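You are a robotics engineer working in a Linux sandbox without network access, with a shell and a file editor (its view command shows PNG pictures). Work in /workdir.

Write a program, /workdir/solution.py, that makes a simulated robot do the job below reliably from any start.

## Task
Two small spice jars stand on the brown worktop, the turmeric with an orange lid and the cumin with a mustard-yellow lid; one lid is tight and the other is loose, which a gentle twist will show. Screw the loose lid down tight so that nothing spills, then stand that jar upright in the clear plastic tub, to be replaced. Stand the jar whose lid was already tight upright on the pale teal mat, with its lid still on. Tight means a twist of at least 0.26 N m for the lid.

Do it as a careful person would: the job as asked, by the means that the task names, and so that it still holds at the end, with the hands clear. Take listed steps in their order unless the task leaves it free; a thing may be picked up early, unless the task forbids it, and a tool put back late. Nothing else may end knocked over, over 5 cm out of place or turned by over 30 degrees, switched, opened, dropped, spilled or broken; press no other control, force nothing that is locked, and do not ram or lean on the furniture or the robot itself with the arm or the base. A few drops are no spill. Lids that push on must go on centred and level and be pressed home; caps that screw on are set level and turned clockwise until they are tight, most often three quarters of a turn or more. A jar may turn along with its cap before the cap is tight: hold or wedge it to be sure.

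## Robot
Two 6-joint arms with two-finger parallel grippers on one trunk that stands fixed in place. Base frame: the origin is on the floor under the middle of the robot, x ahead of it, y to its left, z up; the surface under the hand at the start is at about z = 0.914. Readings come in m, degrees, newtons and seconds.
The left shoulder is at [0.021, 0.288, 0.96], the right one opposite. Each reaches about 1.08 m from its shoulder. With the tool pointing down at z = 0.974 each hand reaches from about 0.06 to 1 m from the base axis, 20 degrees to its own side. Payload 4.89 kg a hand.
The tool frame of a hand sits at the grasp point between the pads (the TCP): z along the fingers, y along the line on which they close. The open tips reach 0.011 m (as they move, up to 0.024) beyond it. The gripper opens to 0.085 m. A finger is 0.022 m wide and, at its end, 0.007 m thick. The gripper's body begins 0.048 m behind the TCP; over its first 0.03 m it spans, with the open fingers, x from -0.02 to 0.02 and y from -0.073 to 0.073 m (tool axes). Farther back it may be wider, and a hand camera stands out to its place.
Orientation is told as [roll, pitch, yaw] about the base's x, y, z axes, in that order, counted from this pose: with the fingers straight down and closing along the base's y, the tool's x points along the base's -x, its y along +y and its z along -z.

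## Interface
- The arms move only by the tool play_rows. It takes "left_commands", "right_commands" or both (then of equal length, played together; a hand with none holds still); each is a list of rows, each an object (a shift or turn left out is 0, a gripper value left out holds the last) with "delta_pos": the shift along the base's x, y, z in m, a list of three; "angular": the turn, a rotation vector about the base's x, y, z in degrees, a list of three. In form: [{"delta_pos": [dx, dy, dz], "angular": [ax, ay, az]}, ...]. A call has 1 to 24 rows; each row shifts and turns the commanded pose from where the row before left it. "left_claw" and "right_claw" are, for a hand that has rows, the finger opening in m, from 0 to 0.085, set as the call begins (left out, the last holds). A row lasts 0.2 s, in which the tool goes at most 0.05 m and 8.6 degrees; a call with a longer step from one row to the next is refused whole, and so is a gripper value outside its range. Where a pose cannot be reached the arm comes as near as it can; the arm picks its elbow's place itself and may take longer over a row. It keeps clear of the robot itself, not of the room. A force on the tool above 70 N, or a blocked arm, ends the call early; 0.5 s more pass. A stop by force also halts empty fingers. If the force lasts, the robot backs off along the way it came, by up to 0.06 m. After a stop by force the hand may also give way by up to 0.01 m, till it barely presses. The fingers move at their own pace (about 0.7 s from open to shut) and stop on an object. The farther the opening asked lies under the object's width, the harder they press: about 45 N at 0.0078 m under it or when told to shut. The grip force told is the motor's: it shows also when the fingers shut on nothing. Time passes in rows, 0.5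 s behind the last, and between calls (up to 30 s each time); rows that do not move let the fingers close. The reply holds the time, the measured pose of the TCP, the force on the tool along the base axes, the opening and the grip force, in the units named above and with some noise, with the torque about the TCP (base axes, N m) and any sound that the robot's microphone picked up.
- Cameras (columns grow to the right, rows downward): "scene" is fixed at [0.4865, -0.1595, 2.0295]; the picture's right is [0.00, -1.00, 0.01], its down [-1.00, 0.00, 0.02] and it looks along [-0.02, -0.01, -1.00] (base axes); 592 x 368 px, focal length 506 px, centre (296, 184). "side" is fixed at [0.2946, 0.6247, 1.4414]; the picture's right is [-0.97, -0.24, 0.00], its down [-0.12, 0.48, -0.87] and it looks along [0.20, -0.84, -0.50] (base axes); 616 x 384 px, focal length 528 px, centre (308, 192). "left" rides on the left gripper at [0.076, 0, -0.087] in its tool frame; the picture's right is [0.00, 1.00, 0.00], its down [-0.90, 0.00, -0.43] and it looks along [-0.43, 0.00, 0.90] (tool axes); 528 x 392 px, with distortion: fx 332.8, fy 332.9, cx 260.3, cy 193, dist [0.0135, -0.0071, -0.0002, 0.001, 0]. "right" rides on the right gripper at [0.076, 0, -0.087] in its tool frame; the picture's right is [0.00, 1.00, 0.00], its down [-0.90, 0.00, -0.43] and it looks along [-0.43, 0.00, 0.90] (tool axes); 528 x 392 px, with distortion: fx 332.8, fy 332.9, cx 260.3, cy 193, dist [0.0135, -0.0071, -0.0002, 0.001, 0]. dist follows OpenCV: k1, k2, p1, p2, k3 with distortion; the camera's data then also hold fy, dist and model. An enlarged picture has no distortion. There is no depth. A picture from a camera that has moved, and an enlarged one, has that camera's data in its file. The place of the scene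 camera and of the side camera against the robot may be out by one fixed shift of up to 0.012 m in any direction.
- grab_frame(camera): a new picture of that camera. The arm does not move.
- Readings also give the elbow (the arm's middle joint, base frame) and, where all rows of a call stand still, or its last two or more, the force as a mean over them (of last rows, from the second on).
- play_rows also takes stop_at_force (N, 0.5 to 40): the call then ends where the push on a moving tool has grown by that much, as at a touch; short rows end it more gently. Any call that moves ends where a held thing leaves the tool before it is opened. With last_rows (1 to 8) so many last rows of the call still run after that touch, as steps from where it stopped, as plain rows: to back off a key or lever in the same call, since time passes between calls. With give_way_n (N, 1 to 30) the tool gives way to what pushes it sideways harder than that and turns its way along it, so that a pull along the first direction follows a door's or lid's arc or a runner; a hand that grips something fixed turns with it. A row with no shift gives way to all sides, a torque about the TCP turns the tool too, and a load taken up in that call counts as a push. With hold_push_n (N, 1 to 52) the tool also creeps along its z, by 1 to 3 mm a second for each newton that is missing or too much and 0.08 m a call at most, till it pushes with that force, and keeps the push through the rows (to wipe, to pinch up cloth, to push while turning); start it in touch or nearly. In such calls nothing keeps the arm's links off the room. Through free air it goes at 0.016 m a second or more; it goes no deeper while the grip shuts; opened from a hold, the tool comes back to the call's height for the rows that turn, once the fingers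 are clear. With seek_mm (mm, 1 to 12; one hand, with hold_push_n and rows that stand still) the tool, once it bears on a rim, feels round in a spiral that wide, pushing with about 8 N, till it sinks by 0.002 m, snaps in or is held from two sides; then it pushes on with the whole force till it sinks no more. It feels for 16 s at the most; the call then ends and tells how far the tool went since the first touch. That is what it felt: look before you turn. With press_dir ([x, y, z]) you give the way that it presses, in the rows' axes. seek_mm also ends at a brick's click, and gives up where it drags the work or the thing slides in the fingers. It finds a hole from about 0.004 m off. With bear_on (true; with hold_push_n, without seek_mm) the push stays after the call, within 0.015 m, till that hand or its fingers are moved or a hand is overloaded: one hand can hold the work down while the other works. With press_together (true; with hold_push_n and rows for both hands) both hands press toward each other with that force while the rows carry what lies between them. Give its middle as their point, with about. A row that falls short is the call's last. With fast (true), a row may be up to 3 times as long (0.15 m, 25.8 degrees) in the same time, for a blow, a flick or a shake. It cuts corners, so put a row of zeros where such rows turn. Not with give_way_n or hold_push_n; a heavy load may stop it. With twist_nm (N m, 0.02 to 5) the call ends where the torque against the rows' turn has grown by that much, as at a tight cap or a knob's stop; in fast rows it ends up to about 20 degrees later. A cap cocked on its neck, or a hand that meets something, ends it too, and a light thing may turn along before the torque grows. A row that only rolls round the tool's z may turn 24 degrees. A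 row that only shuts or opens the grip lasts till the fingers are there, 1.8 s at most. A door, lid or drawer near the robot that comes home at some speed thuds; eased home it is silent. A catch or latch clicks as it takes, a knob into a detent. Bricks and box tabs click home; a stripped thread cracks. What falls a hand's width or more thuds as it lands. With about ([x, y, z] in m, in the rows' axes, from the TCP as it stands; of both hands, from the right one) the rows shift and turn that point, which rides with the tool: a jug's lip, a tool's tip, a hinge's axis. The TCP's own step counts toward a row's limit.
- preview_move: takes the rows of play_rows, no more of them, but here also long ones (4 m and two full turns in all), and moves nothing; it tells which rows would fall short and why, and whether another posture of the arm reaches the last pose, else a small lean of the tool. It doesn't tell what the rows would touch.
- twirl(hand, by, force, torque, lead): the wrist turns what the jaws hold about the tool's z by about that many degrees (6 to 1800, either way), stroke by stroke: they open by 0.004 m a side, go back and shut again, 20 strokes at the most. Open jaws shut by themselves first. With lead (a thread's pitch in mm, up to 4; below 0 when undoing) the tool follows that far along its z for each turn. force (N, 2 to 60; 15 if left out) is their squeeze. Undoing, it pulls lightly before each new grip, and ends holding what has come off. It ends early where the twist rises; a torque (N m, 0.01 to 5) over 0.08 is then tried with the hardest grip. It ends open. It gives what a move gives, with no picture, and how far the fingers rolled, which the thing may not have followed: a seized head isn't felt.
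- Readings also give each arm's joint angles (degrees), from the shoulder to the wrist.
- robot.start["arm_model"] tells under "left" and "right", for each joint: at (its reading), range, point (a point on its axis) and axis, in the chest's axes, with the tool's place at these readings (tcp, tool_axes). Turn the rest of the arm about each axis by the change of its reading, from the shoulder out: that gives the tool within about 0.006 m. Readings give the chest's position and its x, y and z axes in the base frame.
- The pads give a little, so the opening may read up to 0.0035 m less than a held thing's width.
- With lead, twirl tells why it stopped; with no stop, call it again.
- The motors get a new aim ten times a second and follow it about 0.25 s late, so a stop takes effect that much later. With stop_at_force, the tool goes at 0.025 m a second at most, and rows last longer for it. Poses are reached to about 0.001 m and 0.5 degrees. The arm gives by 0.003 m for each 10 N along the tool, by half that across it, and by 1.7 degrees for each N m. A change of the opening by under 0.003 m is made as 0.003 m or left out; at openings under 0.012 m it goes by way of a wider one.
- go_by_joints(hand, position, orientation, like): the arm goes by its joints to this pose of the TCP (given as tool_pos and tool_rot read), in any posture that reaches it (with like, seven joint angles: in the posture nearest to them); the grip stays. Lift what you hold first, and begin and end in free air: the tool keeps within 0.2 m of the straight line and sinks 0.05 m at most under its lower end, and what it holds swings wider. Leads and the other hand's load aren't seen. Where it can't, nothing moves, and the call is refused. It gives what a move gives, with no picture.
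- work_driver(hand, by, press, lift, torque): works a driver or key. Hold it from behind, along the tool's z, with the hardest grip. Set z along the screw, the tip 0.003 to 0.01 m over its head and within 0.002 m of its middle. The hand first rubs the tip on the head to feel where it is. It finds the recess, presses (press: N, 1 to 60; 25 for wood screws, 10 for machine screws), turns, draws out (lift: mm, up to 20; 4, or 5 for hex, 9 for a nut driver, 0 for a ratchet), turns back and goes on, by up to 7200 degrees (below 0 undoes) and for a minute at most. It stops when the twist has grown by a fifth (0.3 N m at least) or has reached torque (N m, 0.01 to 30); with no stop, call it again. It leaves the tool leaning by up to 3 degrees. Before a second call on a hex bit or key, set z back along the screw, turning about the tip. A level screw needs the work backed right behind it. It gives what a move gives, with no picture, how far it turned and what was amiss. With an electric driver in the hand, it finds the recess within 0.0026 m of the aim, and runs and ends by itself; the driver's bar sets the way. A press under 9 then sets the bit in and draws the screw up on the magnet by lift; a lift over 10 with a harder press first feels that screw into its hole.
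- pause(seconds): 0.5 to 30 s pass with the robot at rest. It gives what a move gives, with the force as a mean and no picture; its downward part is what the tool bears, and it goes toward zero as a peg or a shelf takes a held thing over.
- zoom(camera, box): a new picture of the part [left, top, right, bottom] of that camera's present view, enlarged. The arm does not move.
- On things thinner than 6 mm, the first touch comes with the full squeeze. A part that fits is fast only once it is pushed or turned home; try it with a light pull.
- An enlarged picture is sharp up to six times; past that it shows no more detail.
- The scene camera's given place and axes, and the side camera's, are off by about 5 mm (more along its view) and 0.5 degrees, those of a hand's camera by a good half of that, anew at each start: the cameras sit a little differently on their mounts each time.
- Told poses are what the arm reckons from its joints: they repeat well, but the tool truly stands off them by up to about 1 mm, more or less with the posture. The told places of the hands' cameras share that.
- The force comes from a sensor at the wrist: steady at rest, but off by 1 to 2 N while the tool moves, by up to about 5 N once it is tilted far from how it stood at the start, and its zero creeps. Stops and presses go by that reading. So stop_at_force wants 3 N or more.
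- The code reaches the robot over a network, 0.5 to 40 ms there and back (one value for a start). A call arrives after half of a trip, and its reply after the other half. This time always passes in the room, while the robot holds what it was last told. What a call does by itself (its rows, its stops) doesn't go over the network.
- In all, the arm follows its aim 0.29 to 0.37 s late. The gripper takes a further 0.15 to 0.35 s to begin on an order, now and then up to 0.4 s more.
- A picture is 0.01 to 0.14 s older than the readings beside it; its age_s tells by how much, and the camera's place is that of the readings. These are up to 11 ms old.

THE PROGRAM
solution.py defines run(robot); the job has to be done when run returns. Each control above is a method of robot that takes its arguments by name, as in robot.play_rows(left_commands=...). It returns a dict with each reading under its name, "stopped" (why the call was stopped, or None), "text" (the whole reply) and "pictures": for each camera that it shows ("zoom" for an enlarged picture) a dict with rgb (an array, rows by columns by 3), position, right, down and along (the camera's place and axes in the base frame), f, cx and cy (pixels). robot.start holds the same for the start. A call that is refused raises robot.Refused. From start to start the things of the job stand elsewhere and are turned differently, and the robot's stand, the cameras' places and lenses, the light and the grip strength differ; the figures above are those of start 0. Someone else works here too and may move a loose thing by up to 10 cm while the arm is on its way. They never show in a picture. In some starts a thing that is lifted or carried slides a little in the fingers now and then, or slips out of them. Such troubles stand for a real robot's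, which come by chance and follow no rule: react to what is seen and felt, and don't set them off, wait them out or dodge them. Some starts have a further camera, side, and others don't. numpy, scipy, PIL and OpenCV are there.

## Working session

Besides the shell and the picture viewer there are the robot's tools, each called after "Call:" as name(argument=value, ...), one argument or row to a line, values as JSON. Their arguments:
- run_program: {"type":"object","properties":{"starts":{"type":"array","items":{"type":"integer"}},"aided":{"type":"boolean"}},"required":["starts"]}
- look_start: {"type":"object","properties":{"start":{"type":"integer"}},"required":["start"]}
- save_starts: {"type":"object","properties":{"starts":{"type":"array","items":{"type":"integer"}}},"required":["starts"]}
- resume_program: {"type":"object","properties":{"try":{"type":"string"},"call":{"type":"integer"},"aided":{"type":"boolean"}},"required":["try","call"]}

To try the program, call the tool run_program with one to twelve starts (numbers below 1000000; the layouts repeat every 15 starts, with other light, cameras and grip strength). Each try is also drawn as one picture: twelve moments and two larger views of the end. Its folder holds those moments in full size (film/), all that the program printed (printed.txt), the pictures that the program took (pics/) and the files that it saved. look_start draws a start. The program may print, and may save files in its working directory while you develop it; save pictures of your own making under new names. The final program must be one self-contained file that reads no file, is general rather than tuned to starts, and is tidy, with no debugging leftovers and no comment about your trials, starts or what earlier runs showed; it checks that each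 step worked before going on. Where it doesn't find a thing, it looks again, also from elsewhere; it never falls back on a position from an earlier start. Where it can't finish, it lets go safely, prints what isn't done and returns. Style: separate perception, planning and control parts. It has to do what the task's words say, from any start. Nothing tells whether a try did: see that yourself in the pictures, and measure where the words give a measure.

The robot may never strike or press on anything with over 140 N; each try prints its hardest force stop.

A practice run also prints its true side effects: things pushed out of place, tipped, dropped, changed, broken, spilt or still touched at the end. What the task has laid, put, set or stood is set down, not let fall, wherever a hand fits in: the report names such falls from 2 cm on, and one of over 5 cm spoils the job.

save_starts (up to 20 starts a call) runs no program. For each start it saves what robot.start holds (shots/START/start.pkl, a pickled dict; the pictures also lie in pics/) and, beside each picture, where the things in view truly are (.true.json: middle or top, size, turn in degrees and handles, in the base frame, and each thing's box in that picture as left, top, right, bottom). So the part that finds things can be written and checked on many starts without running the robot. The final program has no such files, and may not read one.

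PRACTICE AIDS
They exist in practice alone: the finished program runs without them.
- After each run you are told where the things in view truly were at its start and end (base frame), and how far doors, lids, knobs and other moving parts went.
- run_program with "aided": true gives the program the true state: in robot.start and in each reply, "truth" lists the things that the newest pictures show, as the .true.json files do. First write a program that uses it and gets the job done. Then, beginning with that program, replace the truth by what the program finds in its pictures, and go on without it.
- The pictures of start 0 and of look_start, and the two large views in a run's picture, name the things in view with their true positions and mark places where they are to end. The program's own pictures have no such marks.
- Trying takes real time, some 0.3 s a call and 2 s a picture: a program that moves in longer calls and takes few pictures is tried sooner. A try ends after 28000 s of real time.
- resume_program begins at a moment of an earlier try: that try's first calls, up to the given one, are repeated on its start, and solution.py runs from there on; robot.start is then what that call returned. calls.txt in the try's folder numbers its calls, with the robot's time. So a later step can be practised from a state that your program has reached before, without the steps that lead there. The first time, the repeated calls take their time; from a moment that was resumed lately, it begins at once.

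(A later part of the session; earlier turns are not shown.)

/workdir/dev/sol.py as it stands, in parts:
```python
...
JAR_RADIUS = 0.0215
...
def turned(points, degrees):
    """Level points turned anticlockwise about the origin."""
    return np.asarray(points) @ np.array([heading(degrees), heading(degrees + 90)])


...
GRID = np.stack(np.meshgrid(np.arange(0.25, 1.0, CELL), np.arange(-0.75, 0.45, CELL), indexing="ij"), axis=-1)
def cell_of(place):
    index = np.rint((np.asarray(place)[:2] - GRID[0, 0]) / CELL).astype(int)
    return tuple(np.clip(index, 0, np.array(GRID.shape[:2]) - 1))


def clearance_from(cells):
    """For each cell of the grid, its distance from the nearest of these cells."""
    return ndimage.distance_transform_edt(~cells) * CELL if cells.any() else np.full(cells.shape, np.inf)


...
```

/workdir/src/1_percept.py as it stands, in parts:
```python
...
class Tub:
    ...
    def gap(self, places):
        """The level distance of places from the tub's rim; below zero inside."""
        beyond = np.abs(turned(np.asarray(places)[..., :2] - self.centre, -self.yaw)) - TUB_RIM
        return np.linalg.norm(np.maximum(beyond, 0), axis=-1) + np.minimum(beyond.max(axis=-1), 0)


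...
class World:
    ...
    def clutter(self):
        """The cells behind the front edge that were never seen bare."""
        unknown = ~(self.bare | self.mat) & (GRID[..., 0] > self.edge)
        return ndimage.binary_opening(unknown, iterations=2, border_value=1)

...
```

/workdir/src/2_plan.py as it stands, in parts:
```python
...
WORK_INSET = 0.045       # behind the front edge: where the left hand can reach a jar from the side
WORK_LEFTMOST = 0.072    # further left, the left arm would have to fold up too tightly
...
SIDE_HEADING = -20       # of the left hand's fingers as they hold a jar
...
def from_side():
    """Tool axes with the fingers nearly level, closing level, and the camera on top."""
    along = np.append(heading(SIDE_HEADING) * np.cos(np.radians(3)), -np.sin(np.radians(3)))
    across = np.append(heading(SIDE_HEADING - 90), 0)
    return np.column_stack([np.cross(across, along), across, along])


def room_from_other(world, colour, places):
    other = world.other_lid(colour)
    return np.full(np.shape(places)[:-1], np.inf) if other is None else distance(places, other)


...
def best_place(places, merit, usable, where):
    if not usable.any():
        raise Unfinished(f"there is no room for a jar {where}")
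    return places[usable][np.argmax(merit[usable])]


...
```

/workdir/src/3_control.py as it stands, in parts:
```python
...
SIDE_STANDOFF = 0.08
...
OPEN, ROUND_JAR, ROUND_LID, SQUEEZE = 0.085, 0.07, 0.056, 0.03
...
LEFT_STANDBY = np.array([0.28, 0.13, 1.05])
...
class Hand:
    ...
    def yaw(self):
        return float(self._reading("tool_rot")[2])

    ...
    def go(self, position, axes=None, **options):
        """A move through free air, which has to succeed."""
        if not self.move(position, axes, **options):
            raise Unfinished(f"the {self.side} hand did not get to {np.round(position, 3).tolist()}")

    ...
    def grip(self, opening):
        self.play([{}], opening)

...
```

```bash
cd /workdir; cat src/2_plan.py src/3_control.py
```

```text
# ======================================================================================
# Planning
# ======================================================================================

FRONT_LANE = 0.09        # behind the front edge: where the hand travels sideways
BACK_ZONE = 0.17         # behind the front edge: where tall things may overhang
WORK_INSET = 0.045       # behind the front edge: where the left hand can reach a jar from the side
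WORK_LEFTMOST = 0.072    # further left, the left arm would have to fold up too tightly
LONGEST_LEG = 0.07       # between two looks at a carried jar
SIDE_HEADING = -20       # of the left hand's fingers as they hold a jar


def top_down(yaw):
    """Tool axes with the fingers straight down; at yaw 0 the camera is on the robot's side."""
    return Rotation.from_euler("z", yaw, degrees=True).as_matrix() @ np.diag([-1.0, 1.0, -1.0])


def from_side():
    """Tool axes with the fingers nearly level, closing level, and the camera on top."""
    along = np.append(heading(SIDE_HEADING) * np.cos(np.radians(3)), -np.sin(np.radians(3)))
    across = np.append(heading(SIDE_HEADING - 90), 0)
    return np.column_stack([np.cross(across, along), across, along])


def room_from_other(world, colour, places):
    other = world.other_lid(colour)
    return np.full(np.shape(places)[:-1], np.inf) if other is None else distance(places, other)


def hand_yaw(world, colour, place, opening, preferred=0.0, blocked=()):
    """The yaw at which the right hand keeps clear of the other jar and of the clutter."""
    fingers = np.array([(0, side * (opening / 2 + out)) for side in (-1, 1) for out in (0.005, 0.022)])
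    housing = np.array([(0, -0.073), (0, 0.073), (0.06, 0), (-0.095, -0.025), (-0.095, 0.025)])
    room = clearance_from(world.clutter())

    def merit(yaw):
        low = room_from_other(world, colour, place[:2] + turned(fingers, yaw)).min()
        high = min(room[cell_of(point)] for point in place[:2] + turned(housing, yaw))
        tried = any(abs(yaw - bad) < 25 for bad in blocked)
        return 3 * min(low, 0.045) + min(high, 0.03) - 0.0003 * abs(yaw - preferred) - tried

    return max(range(-70, 71, 5), key=merit)


def best_place(places, merit, usable, where):
    if not usable.any():
        raise Unfinished(f"there is no room for a jar {where}")
    return places[usable][np.argmax(merit[usable])]


def work_spot(world, colour):
    """A place at the front edge, left of the tub, with room for both hands; and the hand's yaw."""
    row = cell_of([world.edge + WORK_INSET, 0])[0]
    places = GRID[row]
    merit = (np.minimum(room_from_other(world, colour, places), 0.11)
             + 1.5 * np.minimum(world.tub.gap(places), 0.09)
             + 0.7 * np.minimum(clearance_from(world.clutter())[row], 0.10)
             - 0.05 * np.abs(places[:, 1] - world.tub.centre[1]))
    usable = world.bare[row] & ~world.mat[row] & (places[:, 1] > world.tub.centre[1]) & (places[:, 1] < WORK_LEFTMOST)
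    return best_place(places, merit, usable, "at the front edge"), SIDE_HEADING


def tub_spot(world, colour):
    """The middle of the tub, with the fingers opening along its length."""
    return world.tub.centre, world.tub.yaw


def mat_spot(world, colour):
    """A place well on the mat, clear of what stands there, on the side away from the wall."""
    inside = clearance_from(~world.mat)
    merit = (4 * np.minimum(inside, 0.044)
             + np.minimum(clearance_from(world.clutter()), 0.08)
             + np.minimum(world.tub.gap(GRID), 0.06)
             + np.minimum(room_from_other(world, colour, GRID), 0.09)
             + 0.5 * GRID[..., 1])
    return best_place(GRID, merit, inside > JAR_RADIUS + 2 * CELL, "on the mat"), 0.0


def cheapest_path(cost, start, goal):
    """The cells of the cheapest way over the grid (A*; no cell costs less than one)."""
    steps = [(i, j, np.hypot(i, j)) for i in (-1, 0, 1) for j in (-1, 0, 1) if i or j]
    ahead = (distance(GRID, GRID[goal]) / CELL).tolist()
    rows, columns = cost.shape
    cost = cost.tolist()
    came_from, queue = {}, [(0.0, 0.0, start, start)]
    while goal not in came_from:
        _, spent, cell, parent = heapq.heappop(queue)
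        if cell in came_from:
            continue
        came_from[cell] = parent
        for di, dj, length in steps:
            i, j = cell[0] + di, cell[1] + dj
            if 0 <= i < rows and 0 <= j < columns and (i, j) not in came_from:
                total = spent + length * cost[i][j]
                heapq.heappush(queue, (total + ahead[i][j], total, (i, j), cell))
    path = [goal]
    while path[-1] != start:
        path.append(came_from[path[-1]])
    return path[::-1]


def carry_route(world, colour, start, goal):
    """Short legs for a carried jar, each as x, y and the height of the highest thing under it.

    The jar keeps low over the bare top wherever it can, so that a slip does no harm, and it
    changes height only on the spot.
    """
    gap, depth = world.tub.gap(GRID), GRID[..., 0] - world.edge
    heights = np.where(clearance_from(world.mat) < JAR_RADIUS + 0.015, MAT_Z, TABLE_Z)
    within_tub = world.tub.gap(start) < 0 and world.tub.gap(goal) < 0
    over_rim = (gap < JAR_RADIUS + 0.014) & (not within_tub)
    heights[gap < 0] = TUB_FLOOR_Z
    heights[over_rim] = TABLE_Z + TUB_HEIGHT + 0.004

    cost = 1 + 4.0 * over_rim + 50 * np.maximum(depth - BACK_ZONE, 0)
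    for room, wanted, least in ((room_from_other(world, colour, GRID), 0.10, 0.062),
                                (clearance_from(world.clutter()), 0.085, 0.024), (depth, 0.055, 0.025)):
        cost += 60 * np.clip(1 - room / wanted, 0, 2) ** 2 + 200 * (room < least)
    cells = cheapest_path(cost, cell_of(start), cell_of(goal))
    points = np.array([start[:2]] + [GRID[cell] for cell in cells[1:-1]] + [goal[:2]])
    levels = [max(heights[a], heights[b]) for a, b in zip(cells, cells[1:] or cells)]

    legs, first = [], 0
    for last in range(1, len(levels) + 1):
        if last == len(levels) or levels[last] != levels[first]:
            corners = cv2.approxPolyDP(points[first:last + 1].astype(np.float32), CELL, False).reshape(-1, 2).astype(float)
            legs.append(np.append(points[first], levels[first]))
            for a, b in zip(corners, corners[1:]):
                count = int(np.ceil(distance(a, b) / LONGEST_LEG))
                legs += [np.append(a + (b - a) * (k + 1) / count, levels[first]) for k in range(count)]
            first = last
    return legs


def travel_route(world, start, goal):
    """Corners for the empty right hand, which goes into and out of the back zone only straight and low."""
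    lane = world.edge + FRONT_LANE
    if distance(start, goal) < 0.05:
        return [goal]
    leave = [np.array([lane, start[1], start[2]])] if start[0] > lane + 0.04 else []
    enter = [np.array([lane, goal[1], goal[2]])] if goal[0] > lane + 0.04 else []
    return leave + enter + [goal]


def viewpoints(world, near_y):
    """Places for the right hand from which to look over the worktop, the likeliest first."""
    first = float(np.clip(near_y, -0.32, 0.05))
    along = sorted((-0.32, -0.22, -0.12, -0.03, 0.07), key=lambda y: abs(y - first))
    return [np.array([world.edge + inset, y, TABLE_Z + rise])
            for inset, rise, ys in ((FRONT_LANE, 0.27, [first] + along[1:]), (0.02, 0.29, along), (0.12, 0.20, along[:3]))
            for y in ys]


# ======================================================================================
# Control
# ======================================================================================

# Heights of the tool above a jar's foot, and of the empty hand above the worktop.
BODY_GRIP = 0.076
LID_GRIP = 0.107
SIDE_GRIP = 0.033
HOVER_Z = TABLE_Z + 0.141

# How high a carried jar hangs, how far it may slide before it is gripped anew, and
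# from how far the left hand comes straight at a jar.
CARRY_CLEARANCE = 0.014
SLIDE_LIMIT = 0.004
SIDE_STANDOFF = 0.08

# Finger openings.
OPEN, ROUND_JAR, ROUND_LID, SQUEEZE = 0.085, 0.07, 0.056, 0.03

# Twists in N m, and the yaws between which the right hand turns a lid.
GENTLE_TWIST, TIGHT_TWIST = 0.15, 0.40
STROKE_START, STROKE_END = 100, -100

# Where the left hand turns from pointing down to pointing ahead, in which posture, and where it waits.
LEFT_BEFORE_TURN = np.array([0.33, 0.28, 1.17])
LEFT_AFTER_TURN = np.array([0.32, 0.14, 1.05])
LEFT_STANDBY = np.array([0.28, 0.13, 1.05])
LEFT_POSTURE = [41, 17, 0, 126, 53, -111, 0]


@dataclass
class Load:
    """A jar in the right hand."""
    colour: str
    rim: float            # how deep its lid's rim lay between the fingers when it was gripped
    refuge: np.ndarray    # the last place on its way where it can stand
    slide: float = 0.0


class Hand:
    """One arm with its gripper and its camera."""

    def __init__(self, robot, side, readings):
        self.robot, self.side, self.readings = robot, side, readings
        self.eye_error = np.zeros(3)

    def _reading(self, name):
        return np.array(self.readings[f"{self.side}_{name}"], float)

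    @property
    def position(self):
        return self._reading("tool_pos")

    @property
    def axes(self):
        return Rotation.from_euler("xyz", self._reading("tool_rot"), degrees=True).as_matrix() @ top_down(0)

    @property
    def yaw(self):
        return float(self._reading("tool_rot")[2])

    @property
    def width(self):
        return float(self._reading("width"))

    @property
    def twist(self):
        """The torque with which a lid resists being turned clockwise."""
        return float(self._reading("ft_torque")[2])

    def play(self, rows, claw=None, **options):
        """Play rows; return whether they all ran."""
        if claw is not None:
            options[f"{self.side}_claw"] = claw
        for first in range(0, len(rows), 24):
            reply = self.robot.play_rows(**{f"{self.side}_commands": rows[first:first + 24]}, **options)
            self.readings.update(reply)
            if reply["stopped"]:
                return False
        return True

    def move(self, position, axes=None, claw=None, step=0.04, guard=None):
        """Move straight to a pose, stopping at a push of guard newtons; return whether it got there."""
        shift = position - self.position
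        turn = np.zeros(3) if axes is None else Rotation.from_matrix(axes @ self.axes.T).as_rotvec(degrees=True)
        count = int(max(1, np.ceil(np.linalg.norm(shift) / step), np.ceil(np.linalg.norm(turn) / 8)))
        rows = [{"delta_pos": (shift / count).tolist(), "angular": (turn / count).tolist()}] * count + [{}]
        options = {} if guard is None else {"stop_at_force": guard}
        return self.play(rows, claw, **options) and np.linalg.norm(position - self.position) < 0.006

    def go(self, position, axes=None, **options):
        """A move through free air, which has to succeed."""
        if not self.move(position, axes, **options):
            raise Unfinished(f"the {self.side} hand did not get to {np.round(position, 3).tolist()}")

    def go_by_joints(self, position, axes, like):
        orientation = Rotation.from_matrix(axes @ top_down(0)).as_euler("xyz", degrees=True)
        self.readings.update(self.robot.go_by_joints(hand=self.side, position=position.tolist(),
                                                     orientation=orientation.tolist(), like=like))
        if np.linalg.norm(position - self.position) > 0.01:
            raise Unfinished(f"the {self.side} arm did not get into its posture")

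    def grip(self, opening):
        self.play([{}], opening)

    def holds(self, radius):
        return abs(self.width - (2 * radius - 0.001)) < 0.003

    def screw(self, degrees, count, settle=0, **options):
        """Turn clockwise in count rows of so many degrees, sinking with the thread."""
        row = {"angular": [0, 0, -degrees], "delta_pos": [0, 0, -THREAD_PITCH * degrees / 360]}
        return self.play([row] * count + [{}] * settle, **options)

    def look(self, holding=False):
        picture = self.robot.grab_frame(camera=self.side)["pictures"][self.side]
        in_the_way = finger_bodies(self.position, self.axes, self.width)
        if holding:
            in_the_way.append(jar_body(self.position + [0, 0, JAR_HEIGHT - BODY_GRIP], 0.004))
        return View(picture, self.axes @ self.eye_error, in_the_way)


class Job:
    """The steps of the job, each checked by sight or feel before the next."""

    TIGHTEN, INTO_TUB, ONTO_MAT = "tighten the loose lid", "stand that jar in the tub", "stand the other jar on the mat"

    def __init__(self, robot):
        readings = dict(robot.start)
        self.left, self.right = Hand(robot, "left", readings), Hand(robot, "right", readings)
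        self.world = None
        self.view, self.seen = None, set()
        self.load = None
        self.left_at_jar = False
        self.to_do = [self.TIGHTEN, self.INTO_TUB, self.ONTO_MAT]

    # ---- the job --------------------------------------------------------------------

    def do(self):
        self.get_ready()
        loose = self.tighten_loose_lid()
        self.to_do.remove(self.TIGHTEN)
        tight = other_colour(loose)
        placings = {self.INTO_TUB: (loose, tub_spot, self.world.in_tub), self.ONTO_MAT: (tight, mat_spot, self.world.on_mat)}
        for _ in range(3):
            while self.to_do:
                self.place(*placings[self.to_do[0]])
                self.to_do.pop(0)
            self.look_over_result()
            self.to_do = [step for step, (colour, _, is_there) in placings.items() if not is_there(self.world.lids[colour])]
            if not self.to_do:
                print(f"Done: the {loose} lid was loose and is tight; its jar is in the tub, the {tight} one on the mat.")
                return
        raise Unfinished("the jars do not stay in their places")

    def get_ready(self):
        """Turn the left hand to point ahead, calibrate the right hand's camera on a lid and map the worktop."""
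        self.left.go(LEFT_BEFORE_TURN, top_down(0), claw=ROUND_JAR)
        self.left.go_by_joints(LEFT_AFTER_TURN, from_side(), LEFT_POSTURE)
        self.left.go(LEFT_STANDBY, from_side())
        self.survey()
        front = min(COLOURS, key=lambda colour: self.world.lids[colour][0])
        self.hover(front)
        self.calibrate_camera(front, (-35, 35))
        self.survey()

    def survey(self):
        """Find the worktop's front edge, the tub, the mat and both jars."""
        for x, y in ((0.42, -0.27), (0.36, -0.2), (0.33, -0.3)):
            self.right.go(np.array([x, y, TABLE_Z + 0.31]), top_down(0), claw=OPEN)
            view = self.right.look()
            edge = find_front_edge(view)
            if edge is not None:
                break
        else:
            raise Unfinished("the worktop's front edge is not to be seen")
        self.world = World(edge)
        self.world.update(view)
        self.find_tub_and_mat()
        self.search(lambda: len(self.world.lids) == 2, 0.0, "a jar")

    def tighten_loose_lid(self):
        """Try the lids, the one that sits higher first, and tighten the loose one; return its colour."""
        heights = {colour: self.hover(colour)[2] for colour in COLOURS}
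        for colour in sorted(COLOURS, key=heights.get, reverse=True):
            self.hold_from_side(colour)
            zero = self.grip_lid(colour)
            is_loose = not self.twist_until(zero + GENTLE_TWIST, 0.5, 8)
            if is_loose:
                self.tighten(colour, zero)
            self.right.grip(ROUND_JAR)
            self.rise()
            self.withdraw_left()
            if is_loose:
                return colour
        raise Unfinished("neither lid gives to a gentle twist")

    def place(self, colour, spot, is_there):
        for _ in range(3):
            self.find_tub_and_mat()
            self.bring(colour, spot)
            if is_there(self.world.lids[colour]):
                return
        raise Unfinished(f"the {colour} jar does not stand where it should")

    def look_over_result(self):
        """With the hand lifted clear, see afresh where both jars and the tub stand."""
        middle = np.mean([lid[1] for lid in self.world.lids.values()])
        self.world.lids.clear()
        self.search(lambda: len(self.world.lids) == 2, middle, "a jar")
        if "tub" not in self.seen:
            self.search(lambda: "tub" in self.seen, self.world.tub.centre[1], "the tub")

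    def let_go(self):
        """Set down what is held and take both hands clear."""
        if self.load is not None:
            self.put_back()
            self.release()
        self.right.grip(ROUND_JAR)
        self.rise()
        self.withdraw_left()

    # ---- looking --------------------------------------------------------------------

    def look(self):
        self.view = self.right.look(holding=self.load is not None)
        self.seen = self.world.update(self.view, self.load and self.load.colour)

    def search(self, found, near_y, what):
        """Look from one place after another until found() holds."""
        for place in viewpoints(self.world, near_y):
            if self.travel(place, 0, OPEN):
                self.look()
                if found():
                    return
        raise Unfinished(f"{what} is not to be found")

    def find_tub_and_mat(self):
        near_y = self.right.position[1] if self.world.tub is None else self.world.tub.centre[1]
        self.search(lambda: "tub" in self.seen, near_y, "the tub")
        self.search(lambda: self.world.update_mat(self.view), self.world.tub.centre[1] - 0.08, "the mat")

    def hover(self, colour, blocked=None):
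        """Bring the open hand right above a jar, wherever it stands now; return its lid's top."""
        blocked = [] if blocked is None else blocked
        for _ in range(8):
            lid = self.world.lids[colour]
            yaw = hand_yaw(self.world, colour, lid, ROUND_JAR, blocked=blocked)
            if not self.travel(at_height(lid, HOVER_Z + self.world.surface_under(lid) - TABLE_Z), yaw, ROUND_JAR):
                blocked.append(yaw)
            self.look()
            if colour not in self.seen:
                self.search(lambda: colour in self.seen, lid[1], f"the {colour} jar")
            elif distance(self.world.lids[colour], self.right.position) < 0.01:
                return self.world.lids[colour]
        raise Unfinished(f"the hand does not get above the {colour} jar")

    def calibrate_camera(self, colour, yaws):
        """See a lid from two yaws, which tells how the camera sits off its told place."""
        sightings = []
        for yaw in yaws:
            self.turn_to(yaw)
            lid = find_lid(self.right.look(), colour)
            if lid is None:
                return
            sightings.append((lid, self.right.axes))
        error = self.right.eye_error + eye_offset(sightings)
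        if np.linalg.norm(error[:2]) < 0.012:
            self.right.eye_error = error

    # ---- moving the empty hands -----------------------------------------------------

    def guard_for(self, *places):
        """A force stop for moves that come near the tall things at the back."""
        return 7 if max(place[0] for place in places) > self.world.edge + BACK_ZONE else None

    def rise(self):
        if self.right.position[2] < HOVER_Z - 0.003:
            self.right.go(at_height(self.right.position, HOVER_Z + 0.004), step=0.02)

    def travel(self, goal, yaw, opening):
        """Take the empty right hand to a place above the jars; return whether nothing was in its way."""
        self.rise()
        for corner in travel_route(self.world, self.right.position, goal):
            start = self.right.position
            guard = self.guard_for(start, corner)
            leaving = corner[0] < start[0] - 0.03 and guard is not None
            if not self.right.move(corner, None if leaving else top_down(yaw), None if leaving else opening, guard=guard):
                self.right.move(start, guard=15)
                return False
        return True

    def turn_to(self, yaw):
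        """Turn the right hand on the spot, by way of yaw 0."""
        place = self.right.position
        for angle in ([0] if abs(yaw - self.right.yaw) > 150 else []) + [yaw]:
            self.right.go(place, top_down(angle), guard=self.guard_for(place))

    def withdraw_left(self):
        if self.left_at_jar:
            self.left.grip(OPEN)
            self.left.go(self.left.position - SIDE_STANDOFF * from_side()[:, 2], step=0.02)
            self.left.go(LEFT_STANDBY, claw=ROUND_JAR)
            self.left_at_jar = False

    # ---- carrying a jar -------------------------------------------------------------

    def bring(self, colour, spot):
        """Carry a jar to spot(world, colour), taking it anew whenever it slides or slips."""
        for _ in range(14):
            self.pick(colour)
            arrived = self.carry(spot) and self.lower()
            if not arrived:
                self.put_back()
            where = self.release()
            if arrived and distance(self.hover(colour), where) < 0.012:
                return
        raise Unfinished(f"the {colour} jar does not stay in the fingers")

    def rim_depth(self, colour):
        return lid_rim(self.view, colour, self.right.position, self.right.axes)

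    def pick(self, colour):
        """Grip a jar's body from above, once it is seen between the fingers."""
        blocked = []
        for _ in range(5):
            lid = self.hover(colour, blocked)
            if not self.right.move(at_height(lid, self.world.surface_under(lid) + BODY_GRIP), step=0.01, guard=6):
                blocked.append(self.right.yaw)
                continue
            self.view = self.right.look()
            rim = self.rim_depth(colour)
            if rim is not None and abs(rim - (BODY_GRIP + LID_HEIGHT - JAR_HEIGHT)) < 0.01:
                self.right.grip(SQUEEZE)
                if self.right.holds(JAR_RADIUS):
                    self.load = Load(colour, rim, lid)
                    return
                self.right.grip(ROUND_JAR)
        raise Unfinished(f"the {colour} jar could not be gripped")

    def fingers_empty(self):
        return self.right.width < 2 * LID_RADIUS - 0.005

    def check_load(self):
        """See how far the load has slid; return whether it is still in the fingers."""
        self.look()
        rim = self.rim_depth(self.load.colour)
        if rim is None or self.fingers_empty():
            return False
        self.load.slide = rim - self.load.rim
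        return True

    def carry(self, spot):
        """Carry the load leg by leg, with a look after each; return whether it came to hang over its spot."""
        load, planned_for = self.load, np.inf
        for _ in range(60):
            if np.abs(self.world.obstacles(load.colour) - planned_for).max() > 0.005:
                planned_for = self.world.obstacles(load.colour)
                goal, final_yaw = spot(self.world, load.colour)
                legs = carry_route(self.world, load.colour, self.right.position, goal)
            if not legs:
                return True
            start, target = self.right.position, legs[0] + [0, 0, CARRY_CLEARANCE + BODY_GRIP + load.slide]
            if abs(target[2] - start[2]) > 0.004:
                free = self.right.move(at_height(start, target[2]), step=0.015)
            elif distance(legs.pop(0), start) > 0.002:
                yaw = hand_yaw(self.world, load.colour, target, self.right.width, final_yaw)
                free = self.right.move(target, top_down(yaw), step=0.02, guard=self.guard_for(start, target))
            else:
                continue
            held = self.check_load()
            can_stand = self.world.can_stand(self.right.position)
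            if can_stand:
                load.refuge = self.right.position
            needs_new_grip = load.slide > SLIDE_LIMIT and distance(self.right.position, goal) > CELL
            if not (held and free) or (can_stand and needs_new_grip):
                return False
        return False

    def lower(self):
        """Lower the load until it bears on something; return whether that is the surface expected there."""
        expected = self.world.surface_under(self.right.position) + BODY_GRIP + self.load.slide
        for _ in range(2):
            self.right.move(at_height(self.right.position, expected - 0.014), step=0.005, guard=4)
            if self.fingers_empty():
                return False
            if self.right.position[2] < expected + 0.005:
                break
        return self.right.position[2] < expected + 0.015

    def put_back(self):
        """Lower the load, if it is still held, at the last place where it can stand."""
        if self.fingers_empty():
            return
        if distance(self.right.position, self.load.refuge) > CELL:
            self.right.move(self.right.position + [0, 0, CARRY_CLEARANCE], step=0.015)
            self.right.move(at_height(self.load.refuge, self.right.position[2]), step=0.02, guard=8)
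        self.lower()

    def release(self):
        """Open the fingers; return where the jar should now stand."""
        self.right.grip(ROUND_JAR)
        lid = self.world.lids[self.load.colour] = at_height(self.right.position, TABLE_Z + JAR_HEIGHT)
        self.load = None
        return lid

    # ---- twisting a lid -------------------------------------------------------------

    def still_at(self, colour, lid):
        """Whether a jar is still seen at this place, with room for the left hand's fingers round it."""
        self.look()
        return (colour in self.seen and distance(self.world.lids[colour], lid) < 0.006
                and room_from_other(self.world, colour, lid) > 0.075)

    def hold_from_side(self, colour):
        """Stand a jar at the front edge and hold it there with the left hand."""
        for _ in range(3):
            self.bring(colour, work_spot)
            lid = self.world.lids[colour]
            grip = at_height(lid, TABLE_Z + SIDE_GRIP)
            self.left.go(grip - SIDE_STANDOFF * from_side()[:, 2], from_side(), claw=ROUND_JAR, step=0.025)
            if self.still_at(colour, lid):
                self.left_at_jar = True
                if self.left.move(grip, step=0.01, guard=8) and self.still_at(colour, lid):
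                    self.left.grip(SQUEEZE)
                    if self.left.holds(JAR_RADIUS):
                        self.calibrate_camera(colour, (SIDE_HEADING, STROKE_START))
                        return
                self.withdraw_left()
            else:
                self.left.go(LEFT_STANDBY)
        raise Unfinished(f"the left hand does not get hold of the {colour} jar")

    def grip_lid(self, colour):
        """Centre on the held jar's lid and grip it; return the torque reading at rest."""
        self.turn_to(STROKE_START)
        for _ in range(3):
            self.look()
            lid = self.world.lids[colour] if colour in self.seen else self.left.position
            if self.right.move(at_height(lid, TABLE_Z + LID_GRIP), claw=ROUND_LID, step=0.01, guard=6):
                zero = self.right.twist
                self.right.grip(SQUEEZE)
                if self.right.holds(LID_RADIUS):
                    return zero
            self.right.grip(ROUND_JAR)
            self.rise()
        raise Unfinished(f"the {colour} lid could not be gripped")

    def twist_until(self, torque, step, count):
        """Turn the gripped lid in up to count small steps; return whether it came to resist with this torque."""
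        for _ in range(count):
            self.right.screw(step, 1, settle=2)
            if self.right.twist >= torque:
                return True
        return False

    def tighten(self, colour, zero):
        """Turn the gripped lid stroke by stroke until it seats, then in small steps until it is tight."""
        for _ in range(6):
            while self.right.yaw > STROKE_END + 9:
                ran_free = self.right.screw(9, int((self.right.yaw - STROKE_END) / 9), twist_nm=GENTLE_TWIST)
                if not ran_free and self.twist_until(zero + TIGHT_TWIST, 2.0, 16):
                    return
            self.right.grip(ROUND_LID)
            zero = self.grip_lid(colour)
        raise Unfinished(f"the {colour} lid does not get tight")


def run(robot):
    job = Job(robot)
    try:
        job.do()
    except (Unfinished, robot.Refused) as trouble:
        print(f"Stopped: {trouble}. Not done: {'; '.join(job.to_do) or 'the last check'}.")
        try:
            job.let_go()
        except (Unfinished, robot.Refused) as more_trouble:
            print(f"The hands may not be clear: {more_trouble}.")
```

```bash
cd /workdir; cat dev/t11.py; cat dev/build.sh dev/mk.sh; cat dev/h_drop.py dev/h_tightfirst.py; cat dev/sum.py; ls dev runs
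```

```text
import sys; sys.path.insert(0,'/workdir/dev')
from data import *; import sol, cv2, re
from sol import *
d0='011_start30'; eye=np.array([-1.2,3,-6.7])/1000; W=None
for d,n,st,c,pf,tr,rd,f in metas(d0):
    if not 16<n<32: continue
    P,M,w=toolpose(rd,'right'); v=mkview(sol,pf(),'right',rd); v.eye=v.eye-M@eye
    if W is None: W=World(find_front_edge(v))
    W.update(v)
    if P[1]<-.3: W.update_mat(v)
pickle.dump(W,open('/tmp/W.pkl','wb'))
print('edge',W.edge,W.tub)
# left hand footprint (along, across)
foot=np.array([(a,s*b) for a,b in((.016,.042),(0,.044),(-.015,.05),(-.03,.062),(-.048,.068),(-.063,.068),(-.078,.066)) for s in(1,-1)])
R=[]
for x in np.arange(.44,.56,.01):
  row=[]
  for y in np.arange(-.12,.125,.015):
    W.lids={'yellow':np.array([x,y,1.017])}
    s,_=work_spot(W,'orange')
    pts=np.vstack([s+turned(foot+[-b,0],SIDE_HEADING) for b in(0,.02,.04,.06,.08)])
    cj=distance(pts,W.lids['yellow']).min()-JAR_RADIUS; ct=W.tub.gap(pts).min()
    row.append('%3d/%2d'%(min(cj*1000,99),min(ct*1000,99))+('!' if distance(s,W.lids['yellow'])<.078 else ' '))
  print('%.2f'%x,''.join(row))
cd /workdir; cat src/[0-9]_*.py > ${1:-dev/sol.py}
cd /workdir; sh dev/build.sh; cat dev/sol.py dev/tail.py $1 > solution.py; python -c "import ast;ast.parse(open('solution.py').read())"

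def _hook(p):
    # dev: let the jar go on the way over the tub, to try the reaction
    import re
    x=p.start['right_tool_pos']; mode=int(abs(x[0])*1e4+abs(x[1])*1e4)%1
    f=Hand.move; st={'n':0}
    def move(self,position,axes=None,claw=None,step=0.04,guard=None):
        if self.side=='right' and self.width<.046 and self.position[2]>1.045 and distance(position,self.position)>.02 and st['n']==0:
            st['n']=1
            import random; frac=random.Random(int(x[0]*1e4)).uniform(0.0,1.3)
            d=position-self.position; p.f.write('   > DROP frac %.2f\n'%frac); print('drop',round(frac,2))
            f(self,self.position+d*frac,axes,step=step)
            self.grip(.047); self.play([{}]*2); self.grip(SQUEEZE)
            return False
        return f(self,position,axes,claw,step,guard)
    Hand.move=move

def _hook(p):
    f=Job.hover
    def hover(self,colour,blocked=None):
        r=f(self,colour,blocked)
        return r+[0,0,.01*(colour=='yellow')] if _tb.extract_stack()[-2].name in('<dictcomp>','tighten_loose_lid') else r
    Job.hover=hover
import sys,glob,re,numpy as np
for d in sorted(glob.glob('/workdir/runs/'+sys.argv[1]+'*'),key=lambda s:(s.split('_')[0],int(s.split('start')[-1].split('_')[0]))):
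    try: L=open(d+'/log.txt').read().split('\n')
    except: continue
    picks=sum('pick/grip' in l for l in L); rims=[]; ev=[]
    base=None
    for i,l in enumerate(L):
        if '> rim' in l:
            v=l.split()[-1]; v=None if v=='None' else float(v)
            if 'pick/' in L[i-1]: base=v; ev.append('|')
            elif v is None: ev.append('None')
            elif base is not None and abs(v-base)>3:
                z=[x for x in L[:i] if ' r [' in x][-1]; ev.append('%.0f@%s'%(v-base,re.search(r'r \[.*?, .*?, (.*?)\]',z).group(1)[:5]))
        if 'STOP' in l and 'lower' not in l and 'screw' not in l: ev.append('STOP:'+' '.join(l.split()[:3:2]))
        if 'heard' in l: ev.append(l.split()[0]+re.search(r"heard: (.*?)'",l).group(1))
        if 'MOVED' in l: ev.append(l.split()[0]+l[l.index('MOVED'):])
    T=[float(re.search(r' T(\S+)',l).group(1)) for l in L if 'twist_until' in l]
    eye=[l.split('eye')[1].strip() for l in L if '> eye' in l]
    print(d.split('/')[-1],'T',T[-1] if T else None,'search',sum('search/' in l and ' pic' not in l for l in L),'eye',eye[-1:] ,' '.join(ev), open(d+'/printed.txt').read()[:5])
dev:
base.py
build.sh
c1.py
c2.py
c3.py
c4.py
data.py
ds.py
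ev.py
ev2.py
h_drop.py
h_tightfirst.py
kin.py
m1.png
m2.png
m3.png
m4.py
m_left.png
m_right.png
mk.sh
mont.py
mp.py
sol.py
sum.py
summ.py
t1.py
t10.py
t11.py
t2.py
t3.py
t4.py
t5.py
t6.py
t7.py
t8.py
t9.py
tail.py
tri.py
u_2scene.png
u_4side.png
u_6scene.png
u_6side.png
x1.py

runs:
002_start0
003_start0
004_start0
005_start1
005_start2
005_start3
005_start4
005_start5
005_start6
006_start1
006_start2
007_start9
008_start1
008_start2
009_start1
009_start4
009_start6
009_start7
010_start10
010_start11
010_start12
010_start13
010_start14
010_start7
010_start8
011_start20
011_start21
011_start22
011_start23
011_start24
011_start25
011_start26
011_start27
011_start28
011_start29
011_start30
011_start33
012_start31
012_start32
012_start36
012_start38
013_start20
013_start21
013_start23
013_start24
013_start26
013_start33
```

```bash
cd /workdir; python - <<'E'
import re
p='src/2_plan.py'; s=open(p).read()
old=s[s.index('def work_spot'):s.index('def tub_spot')]
new='''def room_for_left_hand(world, colour, places):
    """How far the open left hand keeps from the other jar while it goes round a jar at these places."""
    outline = ((0.016, 0.042), (0, 0.044), (-0.015, 0.05), (-0.03, 0.062), (-0.048, 0.068), (-0.075, 0.068), (-0.1, 0.066))
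    points = turned([(along, side * across) for along, across in outline for side in (1, -1)], SIDE_HEADING)
    return room_from_other(world, colour, np.asarray(places)[..., None, :2] + points).min(axis=-1) - JAR_RADIUS


def work_spot(world, colour):
    """A place at the front edge, left of the tub, with room for both hands; and the hand's yaw."""
    row = cell_of([world.edge + WORK_INSET, 0])[0]
    places = GRID[row]
    merit = (np.minimum(room_from_other(world, colour, places), 0.11)
             + 4 * np.minimum(room_for_left_hand(world, colour, places), 0.022)
             + 1.5 * np.minimum(world.tub.gap(places), 0.09)
             + 0.7 * np.minimum(clearance_from(world.clutter())[row], 0.10)
             - 0.05 * np.abs(places[:, 1] - world.tub.centre[1]))
    usable = world.bare[row] & ~world.mat[row] & (places[:, 1] > world.tub.centre[1]) & (places[:, 1] < WORK_LEFTMOST)
    return best_place(places, merit, usable, "at the front edge"), SIDE_HEADING


'''
s=s.replace(old,new); open(p,'w').write(s)
p='src/3_control.py'; s=open(p).read()
s=s.replace('''                and room_from_other(self.world, colour, lid) > 0.075)''','''                and room_for_left_hand(self.world, colour, lid) > 0.004)''')
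s=s.replace('''            self.left.grip(OPEN)
            self.left.go(self.left.position - SIDE_STANDOFF * from_side()[:, 2], step=0.02)
            self.left.go(LEFT_STANDBY, claw=ROUND_JAR)''','''            self.left.grip(ROUND_JAR)
            self.left.go(self.left.position - SIDE_STANDOFF * from_side()[:, 2], step=0.02)
            self.left.go(LEFT_STANDBY)''')
open(p,'w').write(s)
E
sh dev/build.sh; python dev/t11.py
```

```text
edge 0.40600000000000014 Tub(centre=array([ 0.48784544, -0.25087845]), yaw=np.float64(0.013928689646988346), agreement=np.float64(0.9555555555555556))
0.44  44/99  45/99  46/99  47/99  44/99  41/99  34/99  19/99  21/18  20/34  23/46  38/46  51/46  65/46  80/46  94/46  99/46 
0.45  43/99  44/99  45/99  46/99  43/99  44/99  33/99  22/ 6  22/22  21/38  27/46  41/46  55/46  69/46  83/46  97/46  99/46 
0.46  44/99  45/99  46/99  47/99  44/99  41/99  34/99  22/14  22/30  24/42  32/46  45/46  58/46  72/46  86/46  99/46  99/46 
0.47  46/99  47/99  44/99  45/99  42/99  43/99  36/99  22/22  24/34  27/46  38/46  50/46  63/46  76/46  90/46  99/46  99/46 
0.48  46/99  47/99  48/99  48/99  46/99  43/99  40/99  21/34  25/42  33/46  45/46  56/46  68/46  81/46  94/46  99/46  99/46 
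0.49  51/99  48/99  49/99  50/99  51/99  48/99  46/99  26/42  33/42  40/46  51/46  63/46  74/46  86/46  99/46  99/46  99/46 
0.50  50/99  51/99  52/99  53/99  50/99  48/99  49/99  31/42  42/42  48/46  58/46  69/46  81/46  92/46  99/46  99/46  99/46 
0.51  55/99  56/99  54/99  54/99  55/99  53/99  54/99  36/42  45/46  56/46  65/46  75/46  87/46  99/46  99/46  99/46  99/46 
0.52  59/99  59/99  60/99  58/99  59/99  59/99  58/99  42/42  50/46  63/46  73/46  82/46  93/46  99/46  99/46  99/46  99/46 
0.53  64/98  64/99  63/99  64/99  64/99  64/99  63/99  46/46  56/46  68/46  81/46  90/46  99/46  99/46  99/46  99/46  99/46 
0.54  70/86  69/98  69/99  70/99  70/99  69/99  46/46  53/46  63/46  74/46  87/46  98/46  99/46  99/46  99/46  99/46  99/46 
0.55  77/66  77/82  77/98  77/99  77/99  50/46  55/46  62/46  71/46  81/46  92/46  99/46  99/46  99/46  99/46  99/46  99/46 
0.56  78/46  70/46  64/46  60/46  59/46  60/46  64/46  70/46  78/46  88/46  99/46  99/46  99/46  99/46  99/46  99/46  99/46 
```

```bash
cd /workdir; python - <<'E'
p='src/2_plan.py'; s=open(p).read()
old=s[s.index('def room_for_left_hand'):s.index('def work_spot')]
new='''def room_for_left_hand(world, colour, places):
    """How far the open left hand keeps from the other jar and the tub as it goes round a jar at these places."""
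    outline = ((0.016, 0.042), (0, 0.044), (-0.015, 0.05), (-0.03, 0.062), (-0.048, 0.068), (-0.075, 0.068), (-0.1, 0.066))
    offsets = turned([(along, side * across) for along, across in outline for side in (1, -1)], SIDE_HEADING)
    points = np.asarray(places)[..., None, :2] + offsets
    return np.minimum(room_from_other(world, colour, points) - JAR_RADIUS, world.tub.gap(points)).min(axis=-1)


'''
s=s.replace(old,new); open(p,'w').write(s)
E
sh dev/build.sh; python dev/t11.py; sh dev/mk.sh; tail -5 solution.py
```

```text
edge 0.40600000000000014 Tub(centre=array([ 0.48784544, -0.25087845]), yaw=np.float64(0.013928689646988346), agreement=np.float64(0.9555555555555556))
0.44  44/99  45/99  46/99  47/99  44/99  41/99  34/99  19/99  18/22  20/34  23/46  38/46  51/46  65/46  80/46  94/46  99/46 
0.45  43/99  44/99  45/99  46/99  43/99  44/99  33/99  18/99  22/22  21/38  27/46  41/46  55/46  69/46  83/46  97/46  99/46 
0.46  44/99  45/99  46/99  47/99  44/99  41/99  34/99  20/18  22/30  24/42  32/46  45/46  58/46  72/46  86/46  99/46  99/46 
0.47  46/99  47/99  44/99  45/99  42/99  43/99  36/99  22/22  24/34  27/46  38/46  50/46  63/46  76/46  90/46  99/46  99/46 
0.48  46/99  47/99  48/99  48/99  46/99  43/99  40/99  21/34  25/42  33/46  45/46  56/46  68/46  81/46  94/46  99/46  99/46 
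0.49  51/99  48/99  49/99  50/99  51/99  48/99  46/99  26/42  33/42  40/46  51/46  63/46  74/46  86/46  99/46  99/46  99/46 
0.50  50/99  51/99  52/99  53/99  50/99  48/99  49/99  31/42  42/42  48/46  58/46  69/46  81/46  92/46  99/46  99/46  99/46 
0.51  55/99  56/99  54/99  54/99  55/99  53/99  54/99  36/42  45/46  56/46  65/46  75/46  87/46  99/46  99/46  99/46  99/46 
0.52  59/99  59/99  60/99  58/99  59/99  59/99  58/99  42/42  50/46  63/46  73/46  82/46  93/46  99/46  99/46  99/46  99/46 
0.53  64/98  64/99  63/99  64/99  64/99  64/99  63/99  46/46  56/46  68/46  81/46  90/46  99/46  99/46  99/46  99/46  99/46 
0.54  70/86  69/98  69/99  70/99  70/99  69/99  46/46  53/46  63/46  74/46  87/46  98/46  99/46  99/46  99/46  99/46  99/46 
0.55  77/66  77/82  77/98  77/99  77/99  50/46  55/46  62/46  71/46  81/46  92/46  99/46  99/46  99/46  99/46  99/46  99/46 
0.56  78/46  70/46  64/46  60/46  59/46  60/46  64/46  70/46  78/46  88/46  99/46  99/46  99/46  99/46  99/46  99/46  99/46 
    if '_hook' in globals(): _hook(p)
    try: _run(p)
    finally:
        print('calls',p.n,'pics',len(p.pics),'t',p.last['t'],'cpu',round(_time.process_time()))
        _pk.dump([(n,st,c,{**pic,'rgb':None},tr,rd) for n,st,c,pic,tr,rd in p.pics],open('meta.pkl','wb'))
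```

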